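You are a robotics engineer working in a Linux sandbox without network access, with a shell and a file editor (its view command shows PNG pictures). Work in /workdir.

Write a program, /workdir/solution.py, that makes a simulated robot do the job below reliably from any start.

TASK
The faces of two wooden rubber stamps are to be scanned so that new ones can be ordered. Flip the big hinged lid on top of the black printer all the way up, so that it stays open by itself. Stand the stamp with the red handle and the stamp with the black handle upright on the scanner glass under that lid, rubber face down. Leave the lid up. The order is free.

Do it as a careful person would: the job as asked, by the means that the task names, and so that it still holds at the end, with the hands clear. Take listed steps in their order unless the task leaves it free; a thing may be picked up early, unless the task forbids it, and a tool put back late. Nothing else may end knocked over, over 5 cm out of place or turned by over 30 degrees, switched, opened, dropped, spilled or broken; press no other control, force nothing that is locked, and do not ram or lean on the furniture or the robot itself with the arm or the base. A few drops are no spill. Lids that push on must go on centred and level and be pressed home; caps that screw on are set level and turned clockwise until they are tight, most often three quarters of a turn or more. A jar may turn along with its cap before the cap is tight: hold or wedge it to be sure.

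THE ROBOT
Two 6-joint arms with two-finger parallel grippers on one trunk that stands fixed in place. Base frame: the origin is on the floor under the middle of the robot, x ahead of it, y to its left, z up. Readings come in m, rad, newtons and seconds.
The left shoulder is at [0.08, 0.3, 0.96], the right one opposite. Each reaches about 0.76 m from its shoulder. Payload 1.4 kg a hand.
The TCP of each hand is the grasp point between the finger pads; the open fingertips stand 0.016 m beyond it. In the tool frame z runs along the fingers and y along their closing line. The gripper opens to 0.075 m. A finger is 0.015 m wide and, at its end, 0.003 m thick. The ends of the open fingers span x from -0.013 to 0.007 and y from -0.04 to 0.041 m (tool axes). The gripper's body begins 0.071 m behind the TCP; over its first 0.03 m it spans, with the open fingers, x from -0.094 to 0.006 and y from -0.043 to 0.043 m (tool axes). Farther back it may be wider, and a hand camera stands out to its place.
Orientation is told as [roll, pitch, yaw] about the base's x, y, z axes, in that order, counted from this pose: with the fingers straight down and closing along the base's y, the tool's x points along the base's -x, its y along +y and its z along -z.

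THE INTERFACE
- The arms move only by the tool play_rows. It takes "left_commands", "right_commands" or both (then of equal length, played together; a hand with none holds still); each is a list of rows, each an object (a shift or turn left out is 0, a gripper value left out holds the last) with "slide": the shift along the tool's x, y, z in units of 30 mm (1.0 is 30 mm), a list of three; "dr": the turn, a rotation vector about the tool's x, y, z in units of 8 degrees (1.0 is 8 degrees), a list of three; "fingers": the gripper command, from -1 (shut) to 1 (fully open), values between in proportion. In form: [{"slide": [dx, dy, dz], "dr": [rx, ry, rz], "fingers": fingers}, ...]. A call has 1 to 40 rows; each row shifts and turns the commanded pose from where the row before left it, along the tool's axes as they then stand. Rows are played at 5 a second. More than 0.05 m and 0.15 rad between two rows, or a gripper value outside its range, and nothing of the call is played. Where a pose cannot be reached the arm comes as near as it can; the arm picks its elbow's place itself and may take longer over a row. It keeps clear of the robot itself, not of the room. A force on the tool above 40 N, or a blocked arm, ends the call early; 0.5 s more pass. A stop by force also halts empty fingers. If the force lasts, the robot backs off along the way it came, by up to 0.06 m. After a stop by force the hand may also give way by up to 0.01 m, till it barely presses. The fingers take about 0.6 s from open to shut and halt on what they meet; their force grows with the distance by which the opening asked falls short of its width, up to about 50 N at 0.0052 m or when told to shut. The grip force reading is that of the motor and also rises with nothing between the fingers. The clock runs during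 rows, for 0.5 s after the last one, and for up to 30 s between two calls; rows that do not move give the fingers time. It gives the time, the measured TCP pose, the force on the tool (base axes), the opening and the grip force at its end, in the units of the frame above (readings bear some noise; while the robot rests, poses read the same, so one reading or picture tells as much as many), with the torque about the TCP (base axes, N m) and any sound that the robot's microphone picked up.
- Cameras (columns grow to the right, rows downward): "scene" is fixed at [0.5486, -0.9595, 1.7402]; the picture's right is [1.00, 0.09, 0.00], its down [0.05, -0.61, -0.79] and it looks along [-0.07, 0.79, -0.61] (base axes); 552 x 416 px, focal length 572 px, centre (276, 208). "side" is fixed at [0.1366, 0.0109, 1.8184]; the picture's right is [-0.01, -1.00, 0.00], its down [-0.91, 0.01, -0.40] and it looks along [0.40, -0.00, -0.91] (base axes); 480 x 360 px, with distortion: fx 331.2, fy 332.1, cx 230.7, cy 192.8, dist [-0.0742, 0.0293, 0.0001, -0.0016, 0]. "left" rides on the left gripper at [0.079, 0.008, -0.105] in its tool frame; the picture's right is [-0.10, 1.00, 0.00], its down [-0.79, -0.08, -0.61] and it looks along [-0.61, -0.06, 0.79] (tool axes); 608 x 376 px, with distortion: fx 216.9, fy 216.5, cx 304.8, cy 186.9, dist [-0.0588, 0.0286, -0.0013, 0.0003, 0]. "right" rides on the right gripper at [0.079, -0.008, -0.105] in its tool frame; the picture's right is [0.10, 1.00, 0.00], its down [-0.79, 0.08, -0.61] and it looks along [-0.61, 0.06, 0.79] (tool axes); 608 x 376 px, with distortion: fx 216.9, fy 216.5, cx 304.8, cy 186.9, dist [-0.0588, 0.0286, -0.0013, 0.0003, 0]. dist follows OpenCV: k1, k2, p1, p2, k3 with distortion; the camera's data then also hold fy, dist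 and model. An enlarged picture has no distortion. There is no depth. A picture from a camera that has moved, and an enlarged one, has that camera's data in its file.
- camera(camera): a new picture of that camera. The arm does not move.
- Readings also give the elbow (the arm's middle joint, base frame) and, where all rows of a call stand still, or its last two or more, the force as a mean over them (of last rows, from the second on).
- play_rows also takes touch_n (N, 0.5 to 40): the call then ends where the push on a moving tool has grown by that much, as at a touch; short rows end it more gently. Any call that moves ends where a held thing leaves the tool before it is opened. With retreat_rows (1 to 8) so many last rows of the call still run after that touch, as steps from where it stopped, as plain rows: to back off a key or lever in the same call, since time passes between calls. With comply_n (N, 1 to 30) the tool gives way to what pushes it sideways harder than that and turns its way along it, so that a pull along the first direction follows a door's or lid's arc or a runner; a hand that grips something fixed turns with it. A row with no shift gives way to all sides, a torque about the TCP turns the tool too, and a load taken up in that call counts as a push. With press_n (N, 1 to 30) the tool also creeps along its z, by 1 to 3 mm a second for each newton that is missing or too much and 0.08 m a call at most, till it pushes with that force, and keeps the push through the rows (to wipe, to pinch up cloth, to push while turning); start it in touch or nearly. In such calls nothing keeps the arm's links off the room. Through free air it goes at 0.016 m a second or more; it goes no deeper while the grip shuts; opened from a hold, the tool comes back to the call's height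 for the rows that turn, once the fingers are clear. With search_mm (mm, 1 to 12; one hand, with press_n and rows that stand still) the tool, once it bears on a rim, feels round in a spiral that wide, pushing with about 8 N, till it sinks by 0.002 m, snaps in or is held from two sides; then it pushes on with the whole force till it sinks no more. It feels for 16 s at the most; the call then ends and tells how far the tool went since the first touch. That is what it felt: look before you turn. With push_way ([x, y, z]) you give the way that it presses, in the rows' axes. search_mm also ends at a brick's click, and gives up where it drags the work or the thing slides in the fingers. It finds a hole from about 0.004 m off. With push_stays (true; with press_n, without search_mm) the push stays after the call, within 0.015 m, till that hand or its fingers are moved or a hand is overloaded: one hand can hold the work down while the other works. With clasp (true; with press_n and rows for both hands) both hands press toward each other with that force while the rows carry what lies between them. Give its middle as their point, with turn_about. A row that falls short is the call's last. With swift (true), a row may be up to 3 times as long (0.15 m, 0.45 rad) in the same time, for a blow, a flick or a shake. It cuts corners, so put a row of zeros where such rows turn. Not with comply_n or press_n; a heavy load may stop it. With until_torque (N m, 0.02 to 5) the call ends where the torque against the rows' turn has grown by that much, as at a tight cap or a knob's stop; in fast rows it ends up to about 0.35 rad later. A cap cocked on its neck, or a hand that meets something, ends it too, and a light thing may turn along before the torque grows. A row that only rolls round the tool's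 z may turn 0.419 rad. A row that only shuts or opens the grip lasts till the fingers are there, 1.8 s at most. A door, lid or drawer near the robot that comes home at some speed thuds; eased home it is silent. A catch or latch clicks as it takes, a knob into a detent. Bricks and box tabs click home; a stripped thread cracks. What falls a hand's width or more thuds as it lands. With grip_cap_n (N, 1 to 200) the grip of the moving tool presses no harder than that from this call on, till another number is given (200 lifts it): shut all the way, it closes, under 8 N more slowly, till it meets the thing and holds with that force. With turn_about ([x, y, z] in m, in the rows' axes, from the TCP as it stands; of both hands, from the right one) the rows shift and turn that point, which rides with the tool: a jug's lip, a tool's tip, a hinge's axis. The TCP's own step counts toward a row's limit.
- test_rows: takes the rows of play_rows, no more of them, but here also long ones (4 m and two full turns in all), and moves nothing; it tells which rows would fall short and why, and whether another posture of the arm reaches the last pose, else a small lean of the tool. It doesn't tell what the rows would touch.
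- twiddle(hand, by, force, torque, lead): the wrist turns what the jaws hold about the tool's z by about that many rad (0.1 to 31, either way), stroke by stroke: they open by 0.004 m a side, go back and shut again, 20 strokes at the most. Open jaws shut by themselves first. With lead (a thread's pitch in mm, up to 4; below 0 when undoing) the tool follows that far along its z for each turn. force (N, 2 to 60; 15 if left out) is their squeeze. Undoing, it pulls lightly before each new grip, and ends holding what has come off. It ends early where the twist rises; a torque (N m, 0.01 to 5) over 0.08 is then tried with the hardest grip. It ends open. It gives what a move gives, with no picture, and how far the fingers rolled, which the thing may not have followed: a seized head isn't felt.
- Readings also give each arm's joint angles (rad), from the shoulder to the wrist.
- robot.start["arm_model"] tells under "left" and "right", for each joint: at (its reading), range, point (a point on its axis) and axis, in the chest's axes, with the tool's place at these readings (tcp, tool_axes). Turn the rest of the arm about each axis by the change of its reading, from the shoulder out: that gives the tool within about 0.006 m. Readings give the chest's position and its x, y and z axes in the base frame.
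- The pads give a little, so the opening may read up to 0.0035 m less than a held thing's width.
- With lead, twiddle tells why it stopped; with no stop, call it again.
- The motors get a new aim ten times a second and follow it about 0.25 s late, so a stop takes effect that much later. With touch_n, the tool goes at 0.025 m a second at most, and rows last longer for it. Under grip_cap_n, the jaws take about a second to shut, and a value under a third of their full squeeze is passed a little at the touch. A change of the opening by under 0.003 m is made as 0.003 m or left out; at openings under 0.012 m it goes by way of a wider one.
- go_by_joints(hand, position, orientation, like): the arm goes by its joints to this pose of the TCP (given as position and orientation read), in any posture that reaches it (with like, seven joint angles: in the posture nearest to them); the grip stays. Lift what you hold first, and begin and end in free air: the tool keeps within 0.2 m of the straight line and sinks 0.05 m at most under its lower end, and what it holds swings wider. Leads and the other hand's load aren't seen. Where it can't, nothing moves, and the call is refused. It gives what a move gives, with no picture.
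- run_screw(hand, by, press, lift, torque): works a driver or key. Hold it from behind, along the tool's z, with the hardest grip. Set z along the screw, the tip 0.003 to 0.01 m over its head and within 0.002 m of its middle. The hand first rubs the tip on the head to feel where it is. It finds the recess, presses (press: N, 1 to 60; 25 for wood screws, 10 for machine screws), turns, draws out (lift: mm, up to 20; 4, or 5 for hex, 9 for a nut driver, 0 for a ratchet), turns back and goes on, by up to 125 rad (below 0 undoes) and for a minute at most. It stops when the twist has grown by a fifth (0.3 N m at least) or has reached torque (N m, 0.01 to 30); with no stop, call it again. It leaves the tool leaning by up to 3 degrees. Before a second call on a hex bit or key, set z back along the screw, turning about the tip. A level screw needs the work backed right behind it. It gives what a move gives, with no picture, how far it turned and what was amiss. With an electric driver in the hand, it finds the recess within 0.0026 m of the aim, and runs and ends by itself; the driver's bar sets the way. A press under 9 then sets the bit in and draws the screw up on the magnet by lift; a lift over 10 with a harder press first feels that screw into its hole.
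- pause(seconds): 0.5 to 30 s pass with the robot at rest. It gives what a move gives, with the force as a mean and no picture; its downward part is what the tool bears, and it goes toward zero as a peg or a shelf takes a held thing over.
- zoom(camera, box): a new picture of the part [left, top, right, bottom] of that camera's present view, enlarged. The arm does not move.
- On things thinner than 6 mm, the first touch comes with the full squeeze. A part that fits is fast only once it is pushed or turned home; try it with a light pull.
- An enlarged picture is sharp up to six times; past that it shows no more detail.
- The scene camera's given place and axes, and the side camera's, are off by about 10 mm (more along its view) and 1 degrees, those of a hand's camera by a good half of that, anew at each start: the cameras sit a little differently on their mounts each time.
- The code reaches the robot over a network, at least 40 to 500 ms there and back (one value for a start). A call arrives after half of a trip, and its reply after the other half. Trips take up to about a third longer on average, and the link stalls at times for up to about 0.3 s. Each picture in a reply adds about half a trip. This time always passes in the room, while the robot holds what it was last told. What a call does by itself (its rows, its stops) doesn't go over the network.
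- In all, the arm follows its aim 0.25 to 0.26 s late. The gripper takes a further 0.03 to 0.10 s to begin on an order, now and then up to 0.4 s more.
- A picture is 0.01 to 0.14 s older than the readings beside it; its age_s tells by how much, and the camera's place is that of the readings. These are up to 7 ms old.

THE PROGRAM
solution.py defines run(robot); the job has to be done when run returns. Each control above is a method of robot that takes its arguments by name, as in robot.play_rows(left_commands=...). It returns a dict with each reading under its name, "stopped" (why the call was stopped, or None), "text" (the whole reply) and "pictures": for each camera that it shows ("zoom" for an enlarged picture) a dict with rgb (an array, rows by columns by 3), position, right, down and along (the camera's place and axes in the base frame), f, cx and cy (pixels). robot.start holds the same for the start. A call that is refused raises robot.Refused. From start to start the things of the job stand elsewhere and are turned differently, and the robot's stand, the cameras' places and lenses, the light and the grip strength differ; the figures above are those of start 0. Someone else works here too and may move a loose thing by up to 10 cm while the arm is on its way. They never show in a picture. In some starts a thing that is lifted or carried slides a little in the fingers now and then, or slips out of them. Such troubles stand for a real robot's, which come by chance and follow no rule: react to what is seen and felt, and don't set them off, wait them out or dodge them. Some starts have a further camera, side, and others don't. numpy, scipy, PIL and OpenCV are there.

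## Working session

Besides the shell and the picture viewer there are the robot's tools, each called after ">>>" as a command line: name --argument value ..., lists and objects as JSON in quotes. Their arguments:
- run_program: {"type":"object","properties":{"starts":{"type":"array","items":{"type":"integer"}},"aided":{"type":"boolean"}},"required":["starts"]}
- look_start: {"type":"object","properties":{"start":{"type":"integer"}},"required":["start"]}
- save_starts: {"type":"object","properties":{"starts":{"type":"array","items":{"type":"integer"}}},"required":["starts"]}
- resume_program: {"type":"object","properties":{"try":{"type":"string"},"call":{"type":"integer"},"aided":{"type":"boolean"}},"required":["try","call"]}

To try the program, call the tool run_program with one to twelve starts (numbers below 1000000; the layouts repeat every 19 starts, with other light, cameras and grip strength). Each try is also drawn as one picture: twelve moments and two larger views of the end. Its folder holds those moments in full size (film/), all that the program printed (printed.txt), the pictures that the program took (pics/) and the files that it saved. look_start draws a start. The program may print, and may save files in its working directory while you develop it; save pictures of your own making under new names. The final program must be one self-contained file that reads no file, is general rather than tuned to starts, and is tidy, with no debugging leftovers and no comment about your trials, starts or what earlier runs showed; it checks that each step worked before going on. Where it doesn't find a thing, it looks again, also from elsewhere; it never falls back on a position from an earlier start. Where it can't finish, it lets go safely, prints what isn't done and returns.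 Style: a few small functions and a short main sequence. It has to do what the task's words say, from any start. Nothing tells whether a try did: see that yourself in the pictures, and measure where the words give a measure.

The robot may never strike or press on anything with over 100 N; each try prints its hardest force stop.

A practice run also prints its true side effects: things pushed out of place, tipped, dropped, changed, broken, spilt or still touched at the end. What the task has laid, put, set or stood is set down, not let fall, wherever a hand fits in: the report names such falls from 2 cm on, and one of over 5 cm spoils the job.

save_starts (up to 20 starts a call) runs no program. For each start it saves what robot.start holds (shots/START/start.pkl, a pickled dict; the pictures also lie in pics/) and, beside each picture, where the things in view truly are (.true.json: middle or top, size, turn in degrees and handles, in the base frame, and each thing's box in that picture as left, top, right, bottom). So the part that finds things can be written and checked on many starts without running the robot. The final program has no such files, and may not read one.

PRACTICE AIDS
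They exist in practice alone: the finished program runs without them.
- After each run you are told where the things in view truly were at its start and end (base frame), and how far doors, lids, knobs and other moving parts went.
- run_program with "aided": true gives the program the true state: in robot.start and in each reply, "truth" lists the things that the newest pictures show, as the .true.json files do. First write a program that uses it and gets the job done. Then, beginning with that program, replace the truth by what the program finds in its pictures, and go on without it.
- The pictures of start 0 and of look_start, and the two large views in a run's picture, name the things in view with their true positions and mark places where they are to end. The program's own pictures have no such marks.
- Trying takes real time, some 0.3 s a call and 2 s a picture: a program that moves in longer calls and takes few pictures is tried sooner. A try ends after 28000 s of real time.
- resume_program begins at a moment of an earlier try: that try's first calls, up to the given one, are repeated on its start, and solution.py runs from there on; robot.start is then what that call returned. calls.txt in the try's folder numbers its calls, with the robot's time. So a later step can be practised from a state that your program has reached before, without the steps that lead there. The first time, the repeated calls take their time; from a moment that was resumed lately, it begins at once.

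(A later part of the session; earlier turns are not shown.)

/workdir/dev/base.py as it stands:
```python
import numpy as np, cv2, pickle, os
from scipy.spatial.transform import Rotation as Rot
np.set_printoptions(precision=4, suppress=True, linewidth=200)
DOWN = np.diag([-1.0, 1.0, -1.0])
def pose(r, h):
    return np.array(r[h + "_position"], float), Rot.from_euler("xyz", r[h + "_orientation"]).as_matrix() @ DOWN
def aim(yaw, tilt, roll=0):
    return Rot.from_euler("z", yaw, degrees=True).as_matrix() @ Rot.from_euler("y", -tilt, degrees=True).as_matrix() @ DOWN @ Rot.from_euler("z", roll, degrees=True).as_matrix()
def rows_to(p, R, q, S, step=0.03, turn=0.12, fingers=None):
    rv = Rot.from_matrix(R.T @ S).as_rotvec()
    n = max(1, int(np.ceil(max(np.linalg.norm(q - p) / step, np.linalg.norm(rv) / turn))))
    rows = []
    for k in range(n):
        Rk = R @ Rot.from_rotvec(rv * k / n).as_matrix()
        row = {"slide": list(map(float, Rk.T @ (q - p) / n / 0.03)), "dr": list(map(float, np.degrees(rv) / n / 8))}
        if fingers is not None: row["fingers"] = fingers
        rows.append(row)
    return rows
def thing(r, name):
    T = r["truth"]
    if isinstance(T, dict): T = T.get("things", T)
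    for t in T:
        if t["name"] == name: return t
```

>>> run_program --starts '[0]' --aided true

```text
start 0: the program ran to its end; ended at 18 s after 17 calls; force stops 0; side effects: printer lid was not taken as far as it goes; picture: runs/003_start0/film.png
truly, at the start (base frame, m): scanner lid middle [0.664, -0.07, 0.855], turned to -0.0 degrees (shut 0.0, open 88.0); paid stamp middle [0.396, 0.277, 0.754], turned -145.0 degrees; scanner glass top [0.663, -0.07, 0.842], turned -90.0 degrees; true copy stamp middle [0.481, 0.225, 0.754], turned -118.0 degrees; printer power key middle [0.561, -0.254, 0.864], slid to -0.0 (shut 0.0, open 0.002); printer copy key middle [0.587, -0.254, 0.864], slid to -0.0 (shut 0.0, open 0.002); printer test page key middle [0.613, -0.254, 0.864], slid to -0.0 (shut 0.0, open 0.002); handwritten note middle [0.545, -0.404, 0.75], its own corners [[0.452, -0.452, 0.75], [0.626, -0.471, 0.75], [0.638, -0.356, 0.75], [0.464, -0.338, 0.75]], 100% lying open; printer head cleaning key middle [0.639, -0.254, 0.864], slid to -0.0 (shut 0.0, open 0.002); printer output flap middle [0.535, -0.102, 0.787], turned to 0.0 degrees (shut 0.0, open 88.0); paper slip middle [0.424, -0.095, 0.72], its own corners [[0.415, -0.145, 0.72], [0.474, -0.08, 0.72], [0.434, -0.044, 0.72], [0.375, -0.109, 0.72]], 100% lying open; usb lead middle [0.544, -0.543, 0.768]; paper cassette middle [0.609, -0.102, 0.734], slid to 0.0 (shut 0.0, open 0.165); wad of copy paper middle [0.623, -0.102, 0.733], turned -90.0 degrees; printer plug middle [0.711, -0.421, 0.784], turned 12.0 degrees; printer cord middle [0.73, -0.338, 0.763]
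truly, at the end (base frame, m): scanner lid middle [0.664, -0.07, 0.855], turned to -0.0 degrees (shut 0.0, open 88.0); paid stamp middle [0.396, 0.277, 0.754], turned -145.0 degrees; scanner glass top [0.663, -0.07, 0.842], turned -90.0 degrees; true copy stamp middle [0.481, 0.225, 0.754], turned -118.0 degrees; printer power key middle [0.561, -0.254, 0.864], slid to -0.0 (shut 0.0, open 0.002); printer copy key middle [0.587, -0.254, 0.864], slid to -0.0 (shut 0.0, open 0.002); printer test page key middle [0.613, -0.254, 0.864], slid to -0.0 (shut 0.0, open 0.002); printer head cleaning key middle [0.639, -0.254, 0.864], slid to -0.0 (shut 0.0, open 0.002); printer output flap middle [0.535, -0.102, 0.787], turned to 0.0 degrees (shut 0.0, open 88.0); handwritten note middle [0.545, -0.404, 0.75], its own corners [[0.452, -0.452, 0.75], [0.626, -0.471, 0.75], [0.638, -0.356, 0.75], [0.464, -0.338, 0.75]], 100% lying open; document folder middle [0.72, 0.24, 0.726], turned 3.0 degrees; paper cassette middle [0.609, -0.102, 0.734], slid to 0.0 (shut 0.0, open 0.165); paper slip middle [0.424, -0.095, 0.72], its own corners [[0.415, -0.145, 0.72], [0.474, -0.08, 0.72], [0.434, -0.044, 0.72], [0.375, -0.109, 0.72]], 100% lying open; wad of copy paper middle [0.623, -0.102, 0.733], turned -90.0 degrees; printer middle [0.681, -0.102, 0.794], turned -90.0 degrees; power strip switch middle [0.667, -0.431, 0.783], turned to 12.0 degrees (shut -12.0, open 12.0)
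truly, parts that move: scanner lid turns from 0 (shut) to 88 (open) degrees: -0 at the start, -0 to -0 on the way, -0 at the end; printer power key slides from 0 (shut) to 2 (open) mm: -0 at the start, -0 to -0 on the way, -0 at the end; printer copy key slides from 0 (shut) to 2 (open) mm: -0 at the start, -0 to -0 on the way, -0 at the end; printer test page key slides from 0 (shut) to 2 (open) mm: -0 at the start, -0 to -0 on the way, -0 at the end; printer head cleaning key slides from 0 (shut) to 2 (open) mm: -0 at the start, -0 to -0 on the way, -0 at the end; printer output flap turns from 0 (shut) to 88 (open) degrees: 0 at the start, 0 to 0 on the way, 0 at the end; paper cassette slides from 0 (shut) to 165 (open) mm: 0 at the start, 0 to 0 on the way, 0 at the end; ink port flap turns from 0 (shut) to 100 (open) degrees: -0 at the start, -0 to -0 on the way, -0 at the end
every row is in reach
every row is in reach
```

```bash
cd /workdir; cat > dev/mont.py <<'E'
import sys, os
from PIL import Image, ImageDraw
# usage: mont.py out cols width files...   env G gamma, FLIP=1 turns by 180
out,cols,w=sys.argv[1],int(sys.argv[2]),int(sys.argv[3]); fs=sys.argv[4:]
g=float(os.environ.get('G',1))
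ims=[Image.open(f).convert('RGB') for f in fs]
ims=[im.resize((w,int(im.height*w/im.width)),Image.LANCZOS).point(lambda v:int(255*(v/255)**g)) for im in ims]
if os.environ.get('FLIP'): ims=[im.rotate(int(os.environ['FLIP']),expand=True) for im in ims]
w=max(im.width for im in ims)
H=max(im.height for im in ims); rows=(len(ims)+cols-1)//cols
M=Image.new('RGB',(w*cols,H*rows))
for k,im in enumerate(ims):
    p=fs[k].split('/')
    ImageDraw.Draw(im).text((3,3),(p[-3] if len(p)>2 else '')+'/'+p[-1],fill=(0,255,0))
    M.paste(im,((k%cols)*w,(k//cols)*H))
M.save(out)
E
FLIP=180 G=0.45 python3 dev/mont.py /tmp/a.png 2 608 runs/003_start0/pics/*_zoom.png
```

```text
(no output)
```

View /tmp/a.png

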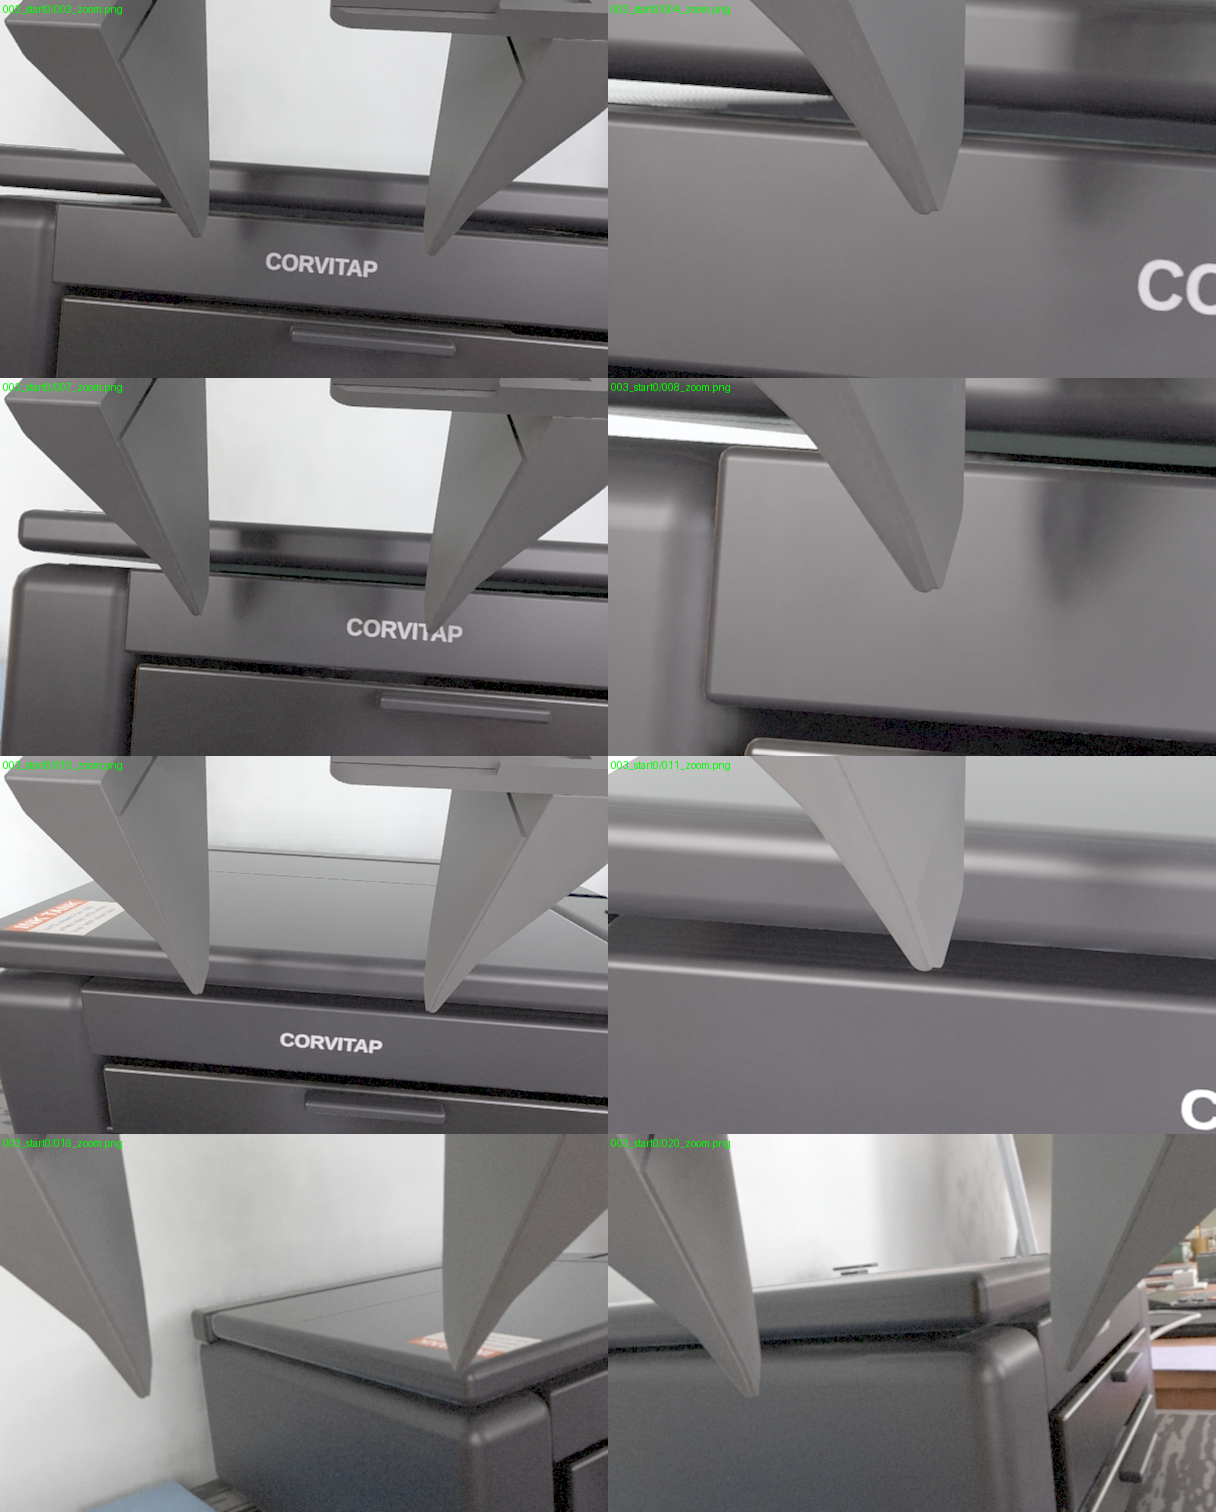

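```bash
cd /workdir; cat > dev/kin.py <<'E'
import numpy as np, pickle
from scipy.spatial.transform import Rotation as Rot
from base import *
S0=pickle.load(open('/workdir/shots/0/start.pkl','rb'))
J=[0,1,3,4,5,6]
class Kin:
    def __init__(s,start,h):
        m=start['arm_model'][h]; c=np.array(start['chest position'])
        s.at=np.array(m['at'])[J]; s.rng=np.array(m['range'])[J]; s.pt=np.array(m['point'])[J]+c; s.ax=np.array(m['axis'])[J]
        s.ax/=np.linalg.norm(s.ax,axis=1)[:,None]
        s.tcp=np.array(m['tcp'])+c; s.R=Rot.from_matrix(np.array(m['tool_axes']).T).as_matrix()
    def fk(s,q,full=False):
        R=np.eye(3); t=np.zeros(3); pts=[];axs=[]
        for i in range(6):
            pts.append(R@s.pt[i]+t); axs.append(R@s.ax[i])
            Ri=cv2.Rodrigues(s.ax[i]*(q[i]-s.at[i]))[0]
            t=t+R@(s.pt[i]-Ri@s.pt[i]); R=R@Ri
        p=R@s.tcp+t
        if full: return p,R@s.R,np.array(pts),np.array(axs)
        return p,R@s.R
    def ik(s,p,R,q=None,margin=0.0):
        q=s.at.copy() if q is None else q.copy()
        for it in range(100):
            pp,RR,pts,axs=s.fk(q,True)
            e=np.r_[p-pp,0.2*cv2.Rodrigues(R@RR.T)[0].ravel()]
            if np.linalg.norm(e)<2e-4: break
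            Jm=np.vstack([np.cross(axs,pp-pts).T,0.2*axs.T])
            dq=Jm.T@np.linalg.solve(Jm@Jm.T+1e-4*np.eye(6),e)
            dq*=min(1,0.4/np.abs(dq).max())
            q=np.clip(q+dq,s.rng[:,0]+margin,s.rng[:,1]-margin)
        return q,np.linalg.norm(e)
KL,KR=Kin(S0,'left'),Kin(S0,'right')
if __name__=='__main__':
    print(KR.fk(np.array([0.731, 0.67, 1.88, -0.33, 2.18, 0.426]))[0],'vs 0.5024, -0.0112, 0.8315')
    for z in [0.775,0.897]:
      for tilt in [-30,0,30,40,45,50,55,60,65,70,80,90]:
        ok=[r for r in np.arange(0.1,0.8,0.005) if KL.ik(np.array([0.06+r,0.3,z]),aim(0,tilt))[1]<1e-3]
        print(z,tilt,(round(min(ok),3),round(max(ok),3)) if ok else None, KL.ik(np.array([0.06+min(ok),0.3,z]),aim(0,tilt))[0] if ok else '')
E
cd dev; python3 kin.py
```

```text
[ 0.5023 -0.0113  0.8317] vs 0.5024, -0.0112, 0.8315
0.775 -30 (np.float64(0.1), np.float64(0.35)) [-0.001   0.5185  2.4234  0.7234  1.5713 -0.001 ]
0.775 0 (np.float64(0.1), np.float64(0.49)) [-0.0015 -0.0716  2.8513  0.3621  1.5707 -0.0017]
0.775 30 (np.float64(0.175), np.float64(0.615)) [-0.0018 -0.2535  3.0509 -0.1792  1.5698 -0.0017]
0.775 40 (np.float64(0.225), np.float64(0.655)) [-0.0015 -0.0123  3.0398 -0.5839  1.5697 -0.0013]
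0.775 45 (np.float64(0.245), np.float64(0.675)) [-0.0014  0.1168  3.0433 -0.8034  1.5696 -0.0011]
0.775 50 (np.float64(0.265), np.float64(0.69)) [-0.0014  0.2664  3.0371 -1.0344  1.5696 -0.001 ]
0.775 55 (np.float64(0.28), np.float64(0.705)) [-0.0013  0.4264  3.0378 -1.2821  1.5695 -0.0009]
0.775 60 (np.float64(0.295), np.float64(0.72)) [-0.0013  0.5959  3.0231 -1.5244  1.5695 -0.0007]
0.775 65 (np.float64(0.345), np.float64(0.73)) [-0.001   0.6784  2.8622 -1.5332  1.5697 -0.0005]
0.775 70 (np.float64(0.395), np.float64(0.74)) [-0.0009  0.7668  2.6902 -1.5359  1.5698 -0.0004]
0.775 80 (np.float64(0.49), np.float64(0.755)) [-0.0006  0.9612  2.3233 -1.5359  1.57   -0.0002]
0.775 90 (np.float64(0.575), np.float64(0.755)) [-0.0005  1.1776  1.9198 -1.5265  1.5701 -0.    ]
0.897 -30 (np.float64(0.1), np.float64(0.27)) [-0.001   0.1065  2.2902  1.2686  1.5713 -0.001 ]
0.897 0 (np.float64(0.1), np.float64(0.455)) [-0.0016 -0.479   2.518   1.1027  1.5707 -0.0017]
0.897 30 (np.float64(0.1), np.float64(0.59)) [-0.0042 -1.1871  2.7242  1.081   1.5686 -0.0038]
0.897 40 (np.float64(0.1), np.float64(0.635)) [-0.0079 -1.4607  2.7743  1.13    1.5657 -0.0062]
0.897 45 (np.float64(0.115), np.float64(0.655)) [-0.0074 -1.5165  2.815   1.0578  1.5655 -0.0054]
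0.897 50 (np.float64(0.14), np.float64(0.675)) [-0.0056 -1.5078  2.8739  0.9029  1.5664 -0.0037]
0.897 55 (np.float64(0.11), np.float64(0.695)) [-1.2943 -1.5359  2.8123  1.4951  0.6655 -1.1122]
0.897 60 (np.float64(0.18), np.float64(0.71)) [-0.0041 -1.5299  2.9993  0.6251  1.5671 -0.0021]
0.897 65 (np.float64(0.255), np.float64(0.73)) [-0.0019 -0.8412  3.0493 -0.2009  1.5689 -0.0009]
0.897 70 (np.float64(0.29), np.float64(0.74)) [-0.0015 -0.4959  3.0543 -0.6392  1.5692 -0.0006]
0.897 80 (np.float64(0.335), np.float64(0.765)) [-0.0013  0.0496  3.0391 -1.3427  1.5694 -0.0003]
0.897 90 (np.float64(0.47), np.float64(0.775)) [-0.0007  0.5606  2.543  -1.5327  1.5699 -0.    ]
```

```bash
cd /workdir; cat >> dev/base.py <<'E'
class Arm:
    def __init__(s, robot, h):
        s.robot, s.h, s.r = robot, h, robot.start
        s.p, s.R = pose(s.r, h)
    def log(s, tag=""):
        r, h = s.r, s.h
        pm, Rm = pose(r, h)
        lid = [t["now"] for t in r.get("truth", []) if t["name"] == "scanner lid"]
        print(f"{tag:8s} t{r['t']:.1f} p", pm, "e", np.round(1000 * (pm - s.p), 1), np.round(np.degrees(Rot.from_matrix(Rm @ s.R.T).as_rotvec()), 1), "F", r[h + "_ft_force"], "w", r[h + "_gripper_width"], r["stopped"] or "", lid)
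    def play(s, rows, tag="", **k):
        s.r = s.robot.play_rows(**{s.h + "_commands": rows}, **k)
        s.log(tag)
        return s.r
    def go(s, q, S=None, step=0.03, fingers=None, tag="go", turn=0.12, **k):
        S = s.R if S is None else S
        q = np.array(q, float)
        rows = rows_to(s.p, s.R, q, S, step=step, turn=turn, fingers=fingers)
        s.p, s.R = q, S
        return s.play(rows, tag, **k)
    def sync(s):
        s.p, s.R = pose(s.r, s.h)
E
cat dev/base.py > solution.py; cat >> solution.py <<'E'
def run(robot):
    r = robot.start
    h = np.array(thing(r, "scanner lid")["handles"][0])
    A = Arm(robot, "right"); B = Arm(robot, "left")
    B.go([0.43, 0.2, 0.93], aim(-30, 40))
    B.go([0.49, 0.08, 0.86], aim(-65, 53))
    S = aim(0, 80, 90)
    w = 0.05
    tip = np.array([-0.003, -(w / 2 + 0.0015), 0.016])
    y = h[1] - 0.08
    A.go([0.42, -0.22, 0.93], aim(0, 50, 45), fingers=2 * w / 0.075 - 1)
    A.go(np.array([h[0] - 0.04, y, 0.83]) - S @ tip, S)
    for k in range(2): A.play([{}] * 3, "still")
    robot.zoom(camera="right", box=[204, 120, 404, 250])
    A.go(np.array([h[0] + 0.02, y, 0.83]) - S @ tip, S, step=0.004, touch_n=4, tag="touch")
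    print(A.r["text"])
    for k in range(2): A.play([{}] * 3, "still")
    robot.zoom(camera="right", box=[204, 120, 404, 250])
    robot.zoom(camera="left", box=[254, 150, 354, 215])
    A.sync()
    A.go(A.p + [0.006, 0, 0], tag="press")
    for k in range(10):
        A.go(A.p + [0, 0, 0.004], step=0.002, tag="up")
        if k % 2: robot.zoom(camera="right", box=[204, 120, 404, 250])
    robot.zoom(camera="left", box=[254, 150, 354, 215])
E
cat > dev/pr.sh <<'E'
d=$(ls -d /workdir/runs/* | tail -1); echo $d; cat $d/printed.txt
E
```

```text
(no output)
```

>>> run_program --starts '[0]' --aided true

```text
start 0: the program ran to its end; ended at 37 s after 29 calls; force stops 0; side effects: printer lid was not taken as far as it goes; picture: runs/004_start0/film.png
truly, at the start (base frame, m): scanner lid middle [0.664, -0.07, 0.855], turned to -0.0 degrees (shut 0.0, open 88.0); paid stamp middle [0.396, 0.277, 0.754], turned -145.0 degrees; scanner glass top [0.663, -0.07, 0.842], turned -90.0 degrees; true copy stamp middle [0.481, 0.225, 0.754], turned -118.0 degrees; printer power key middle [0.561, -0.254, 0.864], slid to -0.0 (shut 0.0, open 0.002); printer copy key middle [0.587, -0.254, 0.864], slid to -0.0 (shut 0.0, open 0.002); printer test page key middle [0.613, -0.254, 0.864], slid to -0.0 (shut 0.0, open 0.002); handwritten note middle [0.545, -0.404, 0.75], its own corners [[0.452, -0.452, 0.75], [0.626, -0.471, 0.75], [0.638, -0.356, 0.75], [0.464, -0.338, 0.75]], 100% lying open; printer head cleaning key middle [0.639, -0.254, 0.864], slid to -0.0 (shut 0.0, open 0.002); printer output flap middle [0.535, -0.102, 0.787], turned to 0.0 degrees (shut 0.0, open 88.0); paper slip middle [0.424, -0.095, 0.72], its own corners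 [[0.415, -0.145, 0.72], [0.474, -0.08, 0.72], [0.434, -0.044, 0.72], [0.375, -0.109, 0.72]], 100% lying open; usb lead middle [0.544, -0.543, 0.768]; paper cassette middle [0.609, -0.102, 0.734], slid to 0.0 (shut 0.0, open 0.165); wad of copy paper middle [0.623, -0.102, 0.733], turned -90.0 degrees; printer plug middle [0.711, -0.421, 0.784], turned 12.0 degrees; printer cord middle [0.73, -0.338, 0.763]
truly, at the end (base frame, m): scanner lid middle [0.664, -0.07, 0.855], turned to -0.0 degrees (shut 0.0, open 88.0); paid stamp middle [0.396, 0.277, 0.754], turned -145.0 degrees; scanner glass top [0.663, -0.07, 0.842], turned -90.0 degrees; true copy stamp middle [0.481, 0.225, 0.754], turned -118.0 degrees; printer power key middle [0.561, -0.254, 0.864], slid to -0.0 (shut 0.0, open 0.002); printer output flap middle [0.535, -0.102, 0.787], turned to 0.0 degrees (shut 0.0, open 88.0); printer copy key middle [0.587, -0.254, 0.864], slid to -0.0 (shut 0.0, open 0.002); printer test page key middle [0.613, -0.254, 0.864], slid to -0.0 (shut 0.0, open 0.002); printer head cleaning key middle [0.639, -0.254, 0.864], slid to -0.0 (shut 0.0, open 0.002); paper cassette middle [0.609, -0.102, 0.734], slid to 0.0 (shut 0.0, open 0.165); paper slip middle [0.424, -0.095, 0.72], its own corners [[0.415, -0.145, 0.72], [0.474, -0.08, 0.72], [0.434, -0.044, 0.72], [0.375, -0.109, 0.72]], 100% lying open; wad of copy paper middle [0.623, -0.102, 0.733], turned -90.0 degrees; printer middle [0.681, -0.102, 0.794], turned -90.0 degrees; handwritten note middle [0.545, -0.404, 0.75], its own corners [[0.452, -0.452, 0.75], [0.626, -0.471, 0.75], [0.638, -0.356, 0.75], [0.464, -0.338, 0.75]], 100% lying open; ink port flap middle [0.791, -0.252, 0.871], turned to -0.0 degrees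 (shut 0.0, open 100.0); document folder middle [0.72, 0.24, 0.726], turned 3.0 degrees
truly, parts that move: scanner lid turns from 0 (shut) to 88 (open) degrees: -0 at the start, -0 to -0 on the way, -0 at the end; printer power key slides from 0 (shut) to 2 (open) mm: -0 at the start, -0 to -0 on the way, -0 at the end; printer copy key slides from 0 (shut) to 2 (open) mm: -0 at the start, -0 to -0 on the way, -0 at the end; printer test page key slides from 0 (shut) to 2 (open) mm: -0 at the start, -0 to -0 on the way, -0 at the end; printer head cleaning key slides from 0 (shut) to 2 (open) mm: -0 at the start, -0 to -0 on the way, -0 at the end; printer output flap turns from 0 (shut) to 88 (open) degrees: 0 at the start, 0 to 0 on the way, 0 at the end; paper cassette slides from 0 (shut) to 165 (open) mm: 0 at the start, 0 to 0 on the way, 0 at the end; ink port flap turns from 0 (shut) to 100 (open) degrees: -0 at the start, -0 to -0 on the way, -0 at the end
 commanded pose now lies on the row's line, as far along as the tool got [-0.0]
t: 14.6
left_position: [0.4882, 0.0824, 0.862]
left_orientation: [0.0, -0.925, -1.12]
left_ft_force: [0.0, -0.6, -0.4]
left_ft_torque: [0.01, -0.02, 0.03]
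left_gripper_width: 0.0751
left_gripper_force: 0.1
left_joint angles: [0.309, 0.483, 0.0, 1.925, -0.007, 0.953, -0.565]
left_elbow: [0.196, 0.257, 1.1942]
right_position: [0.4967, -0.1486, 0.8601]
right_orientation: [1.391, -0.005, -1.569]
right_ft_force: [1.0, 0.6, -3.2]
right_ft_torque: [0.03, -0.01, 0.01]
right_gripper_width: 0.05
right_gripper_force: 0.0
right_joint angles: [0.375, 0.737, 0.0, 2.552, -1.524, 1.939, 1.635]
right_elbow: [0.2441, -0.2279, 1.1549]
right joints allow a turn about the tool's z of: [0.0, -3.665]
chest position: [0.0, -0.0002, 0.96]
chest axes: [[1.0, 0.0, 0.0], [0.0, 1.0, 0.0], [0.0, 0.0, 1.0]]
stopped in row 4 (right hand): the force on the tool changed by as much as was asked; the commanded pose now lies on the row's line, as far along as the tool got
still    t16.0 p [ 0.4967 -0.1486  0.8601] e [-53.1   0.4   1.2] [-0.3  0.3  0.1] F [0.5, -0.1, -2.6] w 0.05  [-0.0]
still    t17.4 p [ 0.4966 -0.1486  0.8601] e [-53.2   0.4   1.2] [-0.3  0.3  0.1] F [0.7, 0.0, -2.1] w 0.05  [-0.0]
press    t19.5 p [ 0.5008 -0.1482  0.8605] e [-1.8  0.4  0.4] [0. 0. 0.] F [-0.7, 0.3, -1.9] w 0.05  [-0.0]
up       t20.9 p [ 0.5014 -0.1491  0.8615] e [-1.2 -0.5 -2.6] [-0.1  0.3 -0.1] F [0.1, -0.9, -3.7] w 0.05  [-0.0]
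up       t22.4 p [ 0.5028 -0.1483  0.867 ] e [ 0.2  0.3 -1.1] [ 0.   0.  -0.1] F [1.3, 0.2, -4.1] w 0.05  [-0.0]
up       t24.3 p [ 0.5034 -0.1483  0.8711] e [ 0.8  0.3 -1. ] [ 0.  -0.1 -0.1] F [1.2, 1.0, -5.9] w 0.05  [-0.0]
up       t25.7 p [ 0.5033 -0.1483  0.8754] e [ 0.7  0.3 -0.7] [ 0.1 -0.2 -0.1] F [1.7, 0.8, -4.0] w 0.05  [-0.0]
up       t27.7 p [ 0.5038 -0.1483  0.8791] e [ 1.2  0.3 -1. ] [ 0.  -0.1 -0.1] F [1.2, 1.3, -2.9] w 0.05  [-0.0]
up       t29.1 p [ 0.5032 -0.1483  0.8834] e [ 0.6  0.3 -0.7] [ 0.1 -0.2 -0.1] F [0.6, 0.2, -3.8] w 0.05  [-0.0]
up       t31.0 p [ 0.5032 -0.1476  0.8878] e [ 0.6  1.  -0.3] [ 0.1 -0.2  0. ] F [1.3, -0.1, -6.3] w 0.05  [-0.0]
up       t32.5 p [ 0.5035 -0.1484  0.8916] e [ 0.9  0.2 -0.5] [ 0.  -0.1 -0.1] F [0.9, 0.8, -4.1] w 0.05  [-0.0]
up       t34.4 p [ 0.5041 -0.1486  0.8958] e [ 1.5  0.  -0.3] [ 0.1 -0.1 -0.1] F [1.0, 1.6, -5.9] w 0.05  [-0.0]
up       t35.8 p [ 0.504  -0.1481  0.9004] e [1.4 0.5 0.3] [ 0.1 -0.2 -0.1] F [1.7, 1.5, -2.8] w 0.05  [-0.0]
```

```bash
cd /workdir; ls runs/004_start0/pics/*zoom.png; G=0.5 python3 dev/mont.py /tmp/a.png 3 450 $(ls runs/004_start0/pics/*_zoom.png | sed -n '1p;3p;4p;5p;6p;9p')
```

```text
runs/004_start0/pics/009_zoom.png
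runs/004_start0/pics/013_zoom.png
runs/004_start0/pics/015_zoom.png
runs/004_start0/pics/019_zoom.png
runs/004_start0/pics/023_zoom.png
runs/004_start0/pics/026_zoom.png
runs/004_start0/pics/030_zoom.png
runs/004_start0/pics/034_zoom.png
runs/004_start0/pics/035_zoom.png
```

View /tmp/a.png

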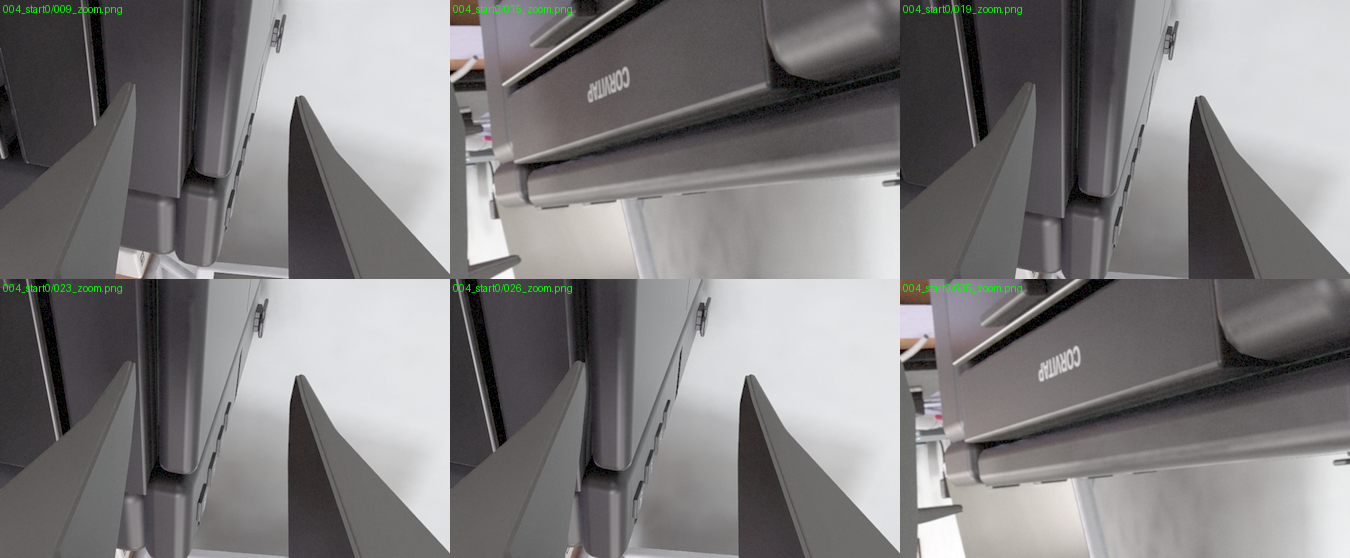

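```bash
cd /workdir; cat runs/004_start0/pics/015_zoom.json; echo; cat runs/004_start0/pics/035_zoom.json; echo; head -8 runs/004_start0/printed.txt
```

```text
{"position": [0.4385, 0.2022, 0.8624], "right": [0.9213, 0.3811, 0.0775], "down": [-0.0759, -0.0191, 0.9969], "along": [0.3813, -0.9244, 0.0113], "f": 1251.4, "cx": 308.5, "cy": 214.0, "age_s": 0.023}
{"position": [0.4384, 0.2021, 0.8624], "right": [0.9214, 0.3809, 0.0773], "down": [-0.0758, -0.0191, 0.997], "along": [0.3811, -0.9245, 0.0113], "f": 1251.4, "cx": 308.5, "cy": 214.0, "age_s": 0.052}
go       t2.3 p [0.4299 0.2022 0.9286] e [-0.1  2.2 -1.4] [0.2 0.5 0.5] F [4.4, -0.5, 1.1] w 0.0751  [-0.0]
go       t4.3 p [0.4878 0.0824 0.8615] e [-2.2  2.4  1.5] [-0.   0.   0.8] F [-3.9, 1.3, 2.4] w 0.0751  [-0.0]
go       t7.2 p [ 0.4208 -0.2199  0.9294] e [ 0.8  0.1 -0.6] [-0.2  0.4  0.3] F [2.9, -0.1, 0.6] w 0.05  [-0.0]
go       t9.6 p [ 0.4902 -0.1498  0.8622] e [ 0.4 -0.8  3.3] [-0.5  0.6  0.2] F [-1.8, -2.5, 4.3] w 0.05  [-0.0]
still    t11.0 p [ 0.4901 -0.1494  0.8622] e [ 0.3 -0.4  3.3] [-0.5  0.6  0.2] F [-1.2, -1.1, 2.5] w 0.05  [-0.0]
still    t12.5 p [ 0.4901 -0.1493  0.8623] e [ 0.3 -0.3  3.4] [-0.5  0.6  0.2] F [-0.9, -1.5, 3.0] w 0.05  [-0.0]
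touch    t14.6 p [ 0.4967 -0.1486  0.8601] e [-53.1   0.4   1.2] [-0.3  0.3  0.1] F [1.0, 0.6, -3.2] w 0.05 stopped in row 4 (right hand): the force on the tool changed by as much as was asked; the commanded pose now lies on the row's line, as far along as the tool got [-0.0]
t: 14.6
```

```bash
cd /workdir; cat dev/base.py > solution.py; cat >> solution.py <<'E'
def run(robot):
    r = robot.start
    h = np.array(thing(r, "scanner lid")["handles"][0])
    piv = np.array(thing(r, "scanner lid")["pivot"])
    A = Arm(robot, "right")
    S = aim(0, 72, 90)
    w = 0.06
    tip = np.array([-0.003, -(w / 2 + 0.0015), 0.016])
    y = h[1] - 0.08
    A.go([0.42, -0.22, 0.93], aim(0, 50, 45), fingers=2 * w / 0.075 - 1)
    A.go(np.array([h[0] - 0.03, y, 0.826]) - S @ tip, S)
    print("tipoff", S @ tip)
    for k in range(7):
        A.go(A.p + [0.005, 0, 0], step=0.003, tag="in")
    robot.zoom(camera="right", box=[204, 120, 404, 250])
    for k in range(10):
        A.go(A.p + [0, 0, 0.004], step=0.002, tag="up")
        if k % 2: robot.zoom(camera="right", box=[204, 120, 404, 250])
    A.go(A.p + [0.015, 0, 0.005], step=0.004, tag="deep")
    robot.zoom(camera="right", box=[204, 120, 404, 250])
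E
```

```text
(no output)
```

>>> run_program --starts '[0]' --aided true

```text
start 0: the program ran to its end; ended at 33 s after 27 calls; force stops 0; side effects: printer is still touched; printer lid is still touched; printer lid was not taken as far as it goes; picture: runs/005_start0/film.png
truly, at the start (base frame, m): scanner lid middle [0.664, -0.07, 0.855], turned to -0.0 degrees (shut 0.0, open 88.0); paid stamp middle [0.396, 0.277, 0.754], turned -145.0 degrees; scanner glass top [0.663, -0.07, 0.842], turned -90.0 degrees; true copy stamp middle [0.481, 0.225, 0.754], turned -118.0 degrees; printer power key middle [0.561, -0.254, 0.864], slid to -0.0 (shut 0.0, open 0.002); printer copy key middle [0.587, -0.254, 0.864], slid to -0.0 (shut 0.0, open 0.002); printer test page key middle [0.613, -0.254, 0.864], slid to -0.0 (shut 0.0, open 0.002); handwritten note middle [0.545, -0.404, 0.75], its own corners [[0.452, -0.452, 0.75], [0.626, -0.471, 0.75], [0.638, -0.356, 0.75], [0.464, -0.338, 0.75]], 100% lying open; printer head cleaning key middle [0.639, -0.254, 0.864], slid to -0.0 (shut 0.0, open 0.002); printer output flap middle [0.535, -0.102, 0.787], turned to 0.0 degrees (shut 0.0, open 88.0); paper slip middle [0.424, -0.095, 0.72], its own corners [[0.415, -0.145, 0.72], [0.474, -0.08, 0.72], [0.434, -0.044, 0.72], [0.375, -0.109, 0.72]], 100% lying open; usb lead middle [0.544, -0.543, 0.768]; paper cassette middle [0.609, -0.102, 0.734], slid to 0.0 (shut 0.0, open 0.165); wad of copy paper middle [0.623, -0.102, 0.733], turned -90.0 degrees; printer plug middle [0.711, -0.421, 0.784], turned 12.0 degrees; printer cord middle [0.73, -0.338, 0.763]
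truly, at the end (base frame, m): scanner lid middle [0.664, -0.07, 0.855], turned to 0.0 degrees (shut 0.0, open 88.0); paid stamp middle [0.396, 0.277, 0.754], turned -145.0 degrees; scanner glass top [0.663, -0.07, 0.842], turned -90.0 degrees; true copy stamp middle [0.481, 0.225, 0.754], turned -118.0 degrees; printer output flap middle [0.535, -0.102, 0.787], turned to 0.0 degrees (shut 0.0, open 88.0); printer power key middle [0.561, -0.254, 0.864], slid to -0.0 (shut 0.0, open 0.002); printer copy key middle [0.587, -0.254, 0.864], slid to -0.0 (shut 0.0, open 0.002); printer test page key middle [0.613, -0.254, 0.864], slid to -0.0 (shut 0.0, open 0.002); printer head cleaning key middle [0.639, -0.254, 0.864], slid to -0.0 (shut 0.0, open 0.002); paper cassette middle [0.609, -0.102, 0.734], slid to 0.0 (shut 0.0, open 0.165); wad of copy paper middle [0.623, -0.102, 0.733], turned -90.0 degrees; printer middle [0.681, -0.102, 0.794], turned -90.0 degrees; paper slip middle [0.424, -0.095, 0.72], its own corners [[0.415, -0.145, 0.72], [0.474, -0.08, 0.72], [0.434, -0.044, 0.72], [0.375, -0.109, 0.72]], 100% lying open; ink port flap middle [0.791, -0.252, 0.871], turned to -0.0 degrees (shut 0.0, open 100.0); handwritten note middle [0.545, -0.404, 0.75], its own corners [[0.452, -0.452, 0.75], [0.626, -0.471, 0.75], [0.638, -0.356, 0.75], [0.464, -0.338, 0.75]], 100% lying open; printer cord middle [0.73, -0.338, 0.763]
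truly, parts that move: scanner lid turns from 0 (shut) to 88 (open) degrees: -0 at the start, -0 to -0 on the way, 0 at the end; printer power key slides from 0 (shut) to 2 (open) mm: -0 at the start, -0 to -0 on the way, -0 at the end; printer copy key slides from 0 (shut) to 2 (open) mm: -0 at the start, -0 to -0 on the way, -0 at the end; printer test page key slides from 0 (shut) to 2 (open) mm: -0 at the start, -0 to -0 on the way, -0 at the end; printer head cleaning key slides from 0 (shut) to 2 (open) mm: -0 at the start, -0 to -0 on the way, -0 at the end; printer output flap turns from 0 (shut) to 88 (open) degrees: 0 at the start, 0 to 0 on the way, 0 at the end; paper cassette slides from 0 (shut) to 165 (open) mm: 0 at the start, 0 to 0 on the way, 0 at the end; ink port flap turns from 0 (shut) to 100 (open) degrees: -0 at the start, -0 to -0 on the way, -0 at the end
go       t2.7 p [ 0.4207 -0.2205  0.9288] e [ 0.7 -0.5 -1.2] [-0.1  0.9  0.4] F [3.3, -0.1, -0.1] w 0.0599  [-0.0]
go       t5.1 p [ 0.5046 -0.1515  0.8621] e [-0.9 -2.5  1.2] [-0.3  0.3  0.2] F [-3.6, -0.7, 6.1] w 0.0599  [-0.0]
tipoff [ 0.0055 -0.003  -0.0349]
in       t6.4 p [ 0.5097 -0.15    0.864 ] e [-0.8 -1.   3.1] [-0.1 -0.4  0.1] F [-1.6, -0.9, 1.5] w 0.0599  [-0.0]
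in       t7.6 p [ 0.5145 -0.1486  0.865 ] e [-1.   0.4  4.1] [ 0.  -0.6  0.1] F [-2.4, -1.8, 0.0] w 0.0599  [-0.0]
in       t8.8 p [ 0.52   -0.1481  0.8651] e [-0.5  0.9  4.2] [ 0.1 -0.6  0.1] F [-3.1, 0.1, 2.3] w 0.0599  [-0.0]
in       t10.1 p [ 0.5249 -0.1486  0.8645] e [-0.6  0.4  3.6] [ 0.1 -0.6 -0. ] F [-2.4, 0.3, 2.1] w 0.0599  [-0.0]
in       t11.3 p [ 0.53   -0.1486  0.8659] e [-0.5  0.4  5. ] [ 0.2 -0.7 -0. ] F [-3.5, -0.7, 2.4] w 0.0599  [-0.0]
in       t12.6 p [ 0.533  -0.1484  0.8614] e [-2.5  0.6  0.5] [-0.   0.2  0.1] F [-4.3, -0.6, 1.7] w 0.0599  [-0.0]
in       t13.8 p [ 0.5338 -0.147   0.8557] e [-6.7  2.  -5.2] [-0.3  1.3  0.6] F [-5.8, 0.5, 1.6] w 0.0601  [-0.0]
up       t15.7 p [ 0.534  -0.147   0.8554] e [-6.5  2.  -9.5] [-0.4  1.5  0.7] F [-4.2, 0.8, -1.5] w 0.0599  [-0.0]
up       t17.1 p [ 0.5343 -0.1472  0.8568] e [ -6.2   1.8 -12.1] [-0.5  1.8  0.7] F [-2.2, -0.2, -3.6] w 0.0601  [-0.0]
up       t19.1 p [ 0.5345 -0.1473  0.8602] e [ -6.    1.7 -12.7] [-0.5  1.9  0.7] F [-1.7, 1.2, -3.3] w 0.0601  [-0.0]
up       t20.5 p [ 0.5346 -0.1472  0.8633] e [ -5.9   1.8 -13.6] [-0.6  2.1  0.7] F [-3.0, 0.7, -2.4] w 0.0601  [-0.0]
up       t22.5 p [ 0.5346 -0.1471  0.8665] e [ -5.9   1.9 -14.4] [-0.6  2.2  0.7] F [-1.6, 0.5, -3.3] w 0.0601  [-0.0]
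up       t23.9 p [ 0.5346 -0.1473  0.8712] e [ -5.9   1.7 -13.7] [-0.6  2.2  0.7] F [-1.9, 0.2, -2.2] w 0.0601  [-0.0]
up       t25.8 p [ 0.5347 -0.1473  0.8746] e [ -5.8   1.7 -14.3] [-0.6  2.3  0.7] F [-2.0, 0.0, -3.5] w 0.0601  [-0.0]
up       t27.3 p [ 0.5352 -0.1469  0.8816] e [ -5.3   2.1 -11.3] [-0.5  1.8  0.7] F [0.7, 2.0, -4.8] w 0.0601  [-0.0]
up       t29.2 p [ 0.5355 -0.1472  0.8846] e [ -5.    1.8 -12.3] [-0.5  1.8  0.7] F [-1.9, 0.7, -2.6] w 0.0601  [-0.0]
up       t30.6 p [ 0.5355 -0.1479  0.8883] e [ -5.    1.1 -12.6] [-0.5  1.9  0.6] F [-2.1, 0.3, -3.5] w 0.0601  [-0.0]
deep     t32.8 p [ 0.5404 -0.146   0.8801] e [-15.1   3.  -25.8] [-1.4  5.   1.5] F [-9.9, -0.8, 0.2] w 0.0601  [0.0]
```

```bash
cd /workdir; G=0.5 python3 dev/mont.py /tmp/a.png 3 450 $(ls runs/005_start0/pics/*_zoom.png | sed -n '1p;3p;4p;5p;6p;7p')
```

```text
(no output)
```

View /tmp/a.png

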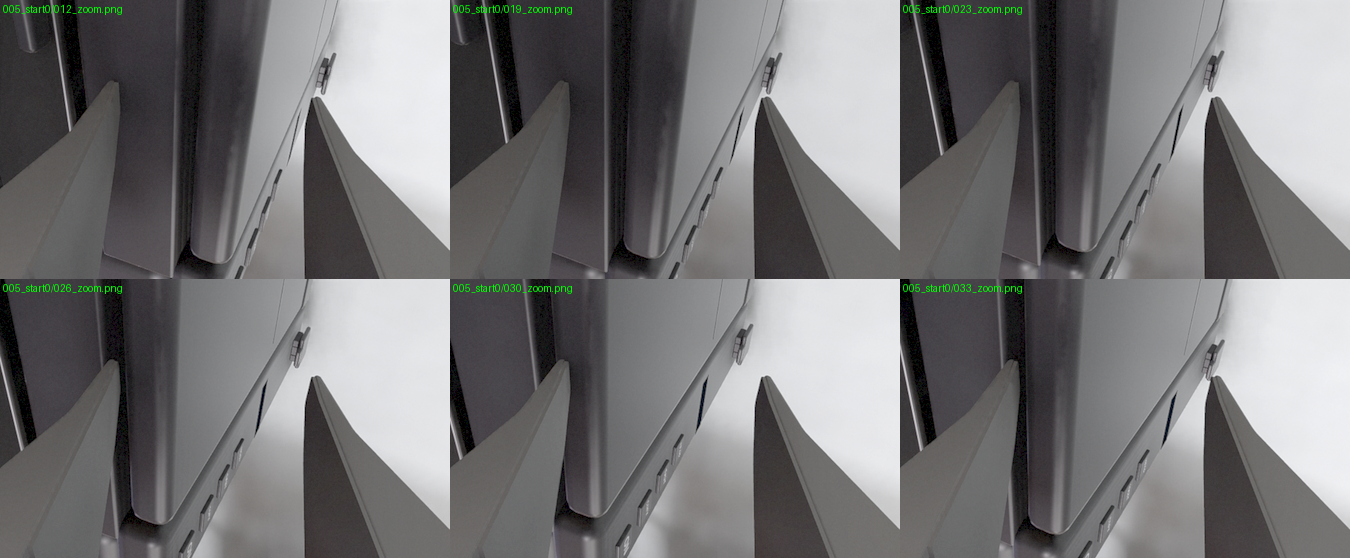

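```bash
cd /workdir; cat dev/base.py > solution.py; cat >> solution.py <<'E'
def run(robot):
    A = Arm(robot, "right")
    A.R = aim(0, 72, 90); A.p = np.array([0.5555, -0.149, 0.9059])
    for k in range(10):
        A.go(A.p + [0, 0, 0.004], step=0.002, tag="up")
        if k % 3 == 0: robot.zoom(camera="right", box=[204, 120, 404, 250])
    A.go(A.p + [0.015, 0, 0.005], step=0.004, tag="deep")
    robot.zoom(camera="right", box=[204, 120, 404, 250])
E
tail -3 runs/005_start0/calls.txt
```

```text
25 31.0 s zoom
26 32.8 s play_rows
27 33.1 s zoom
```

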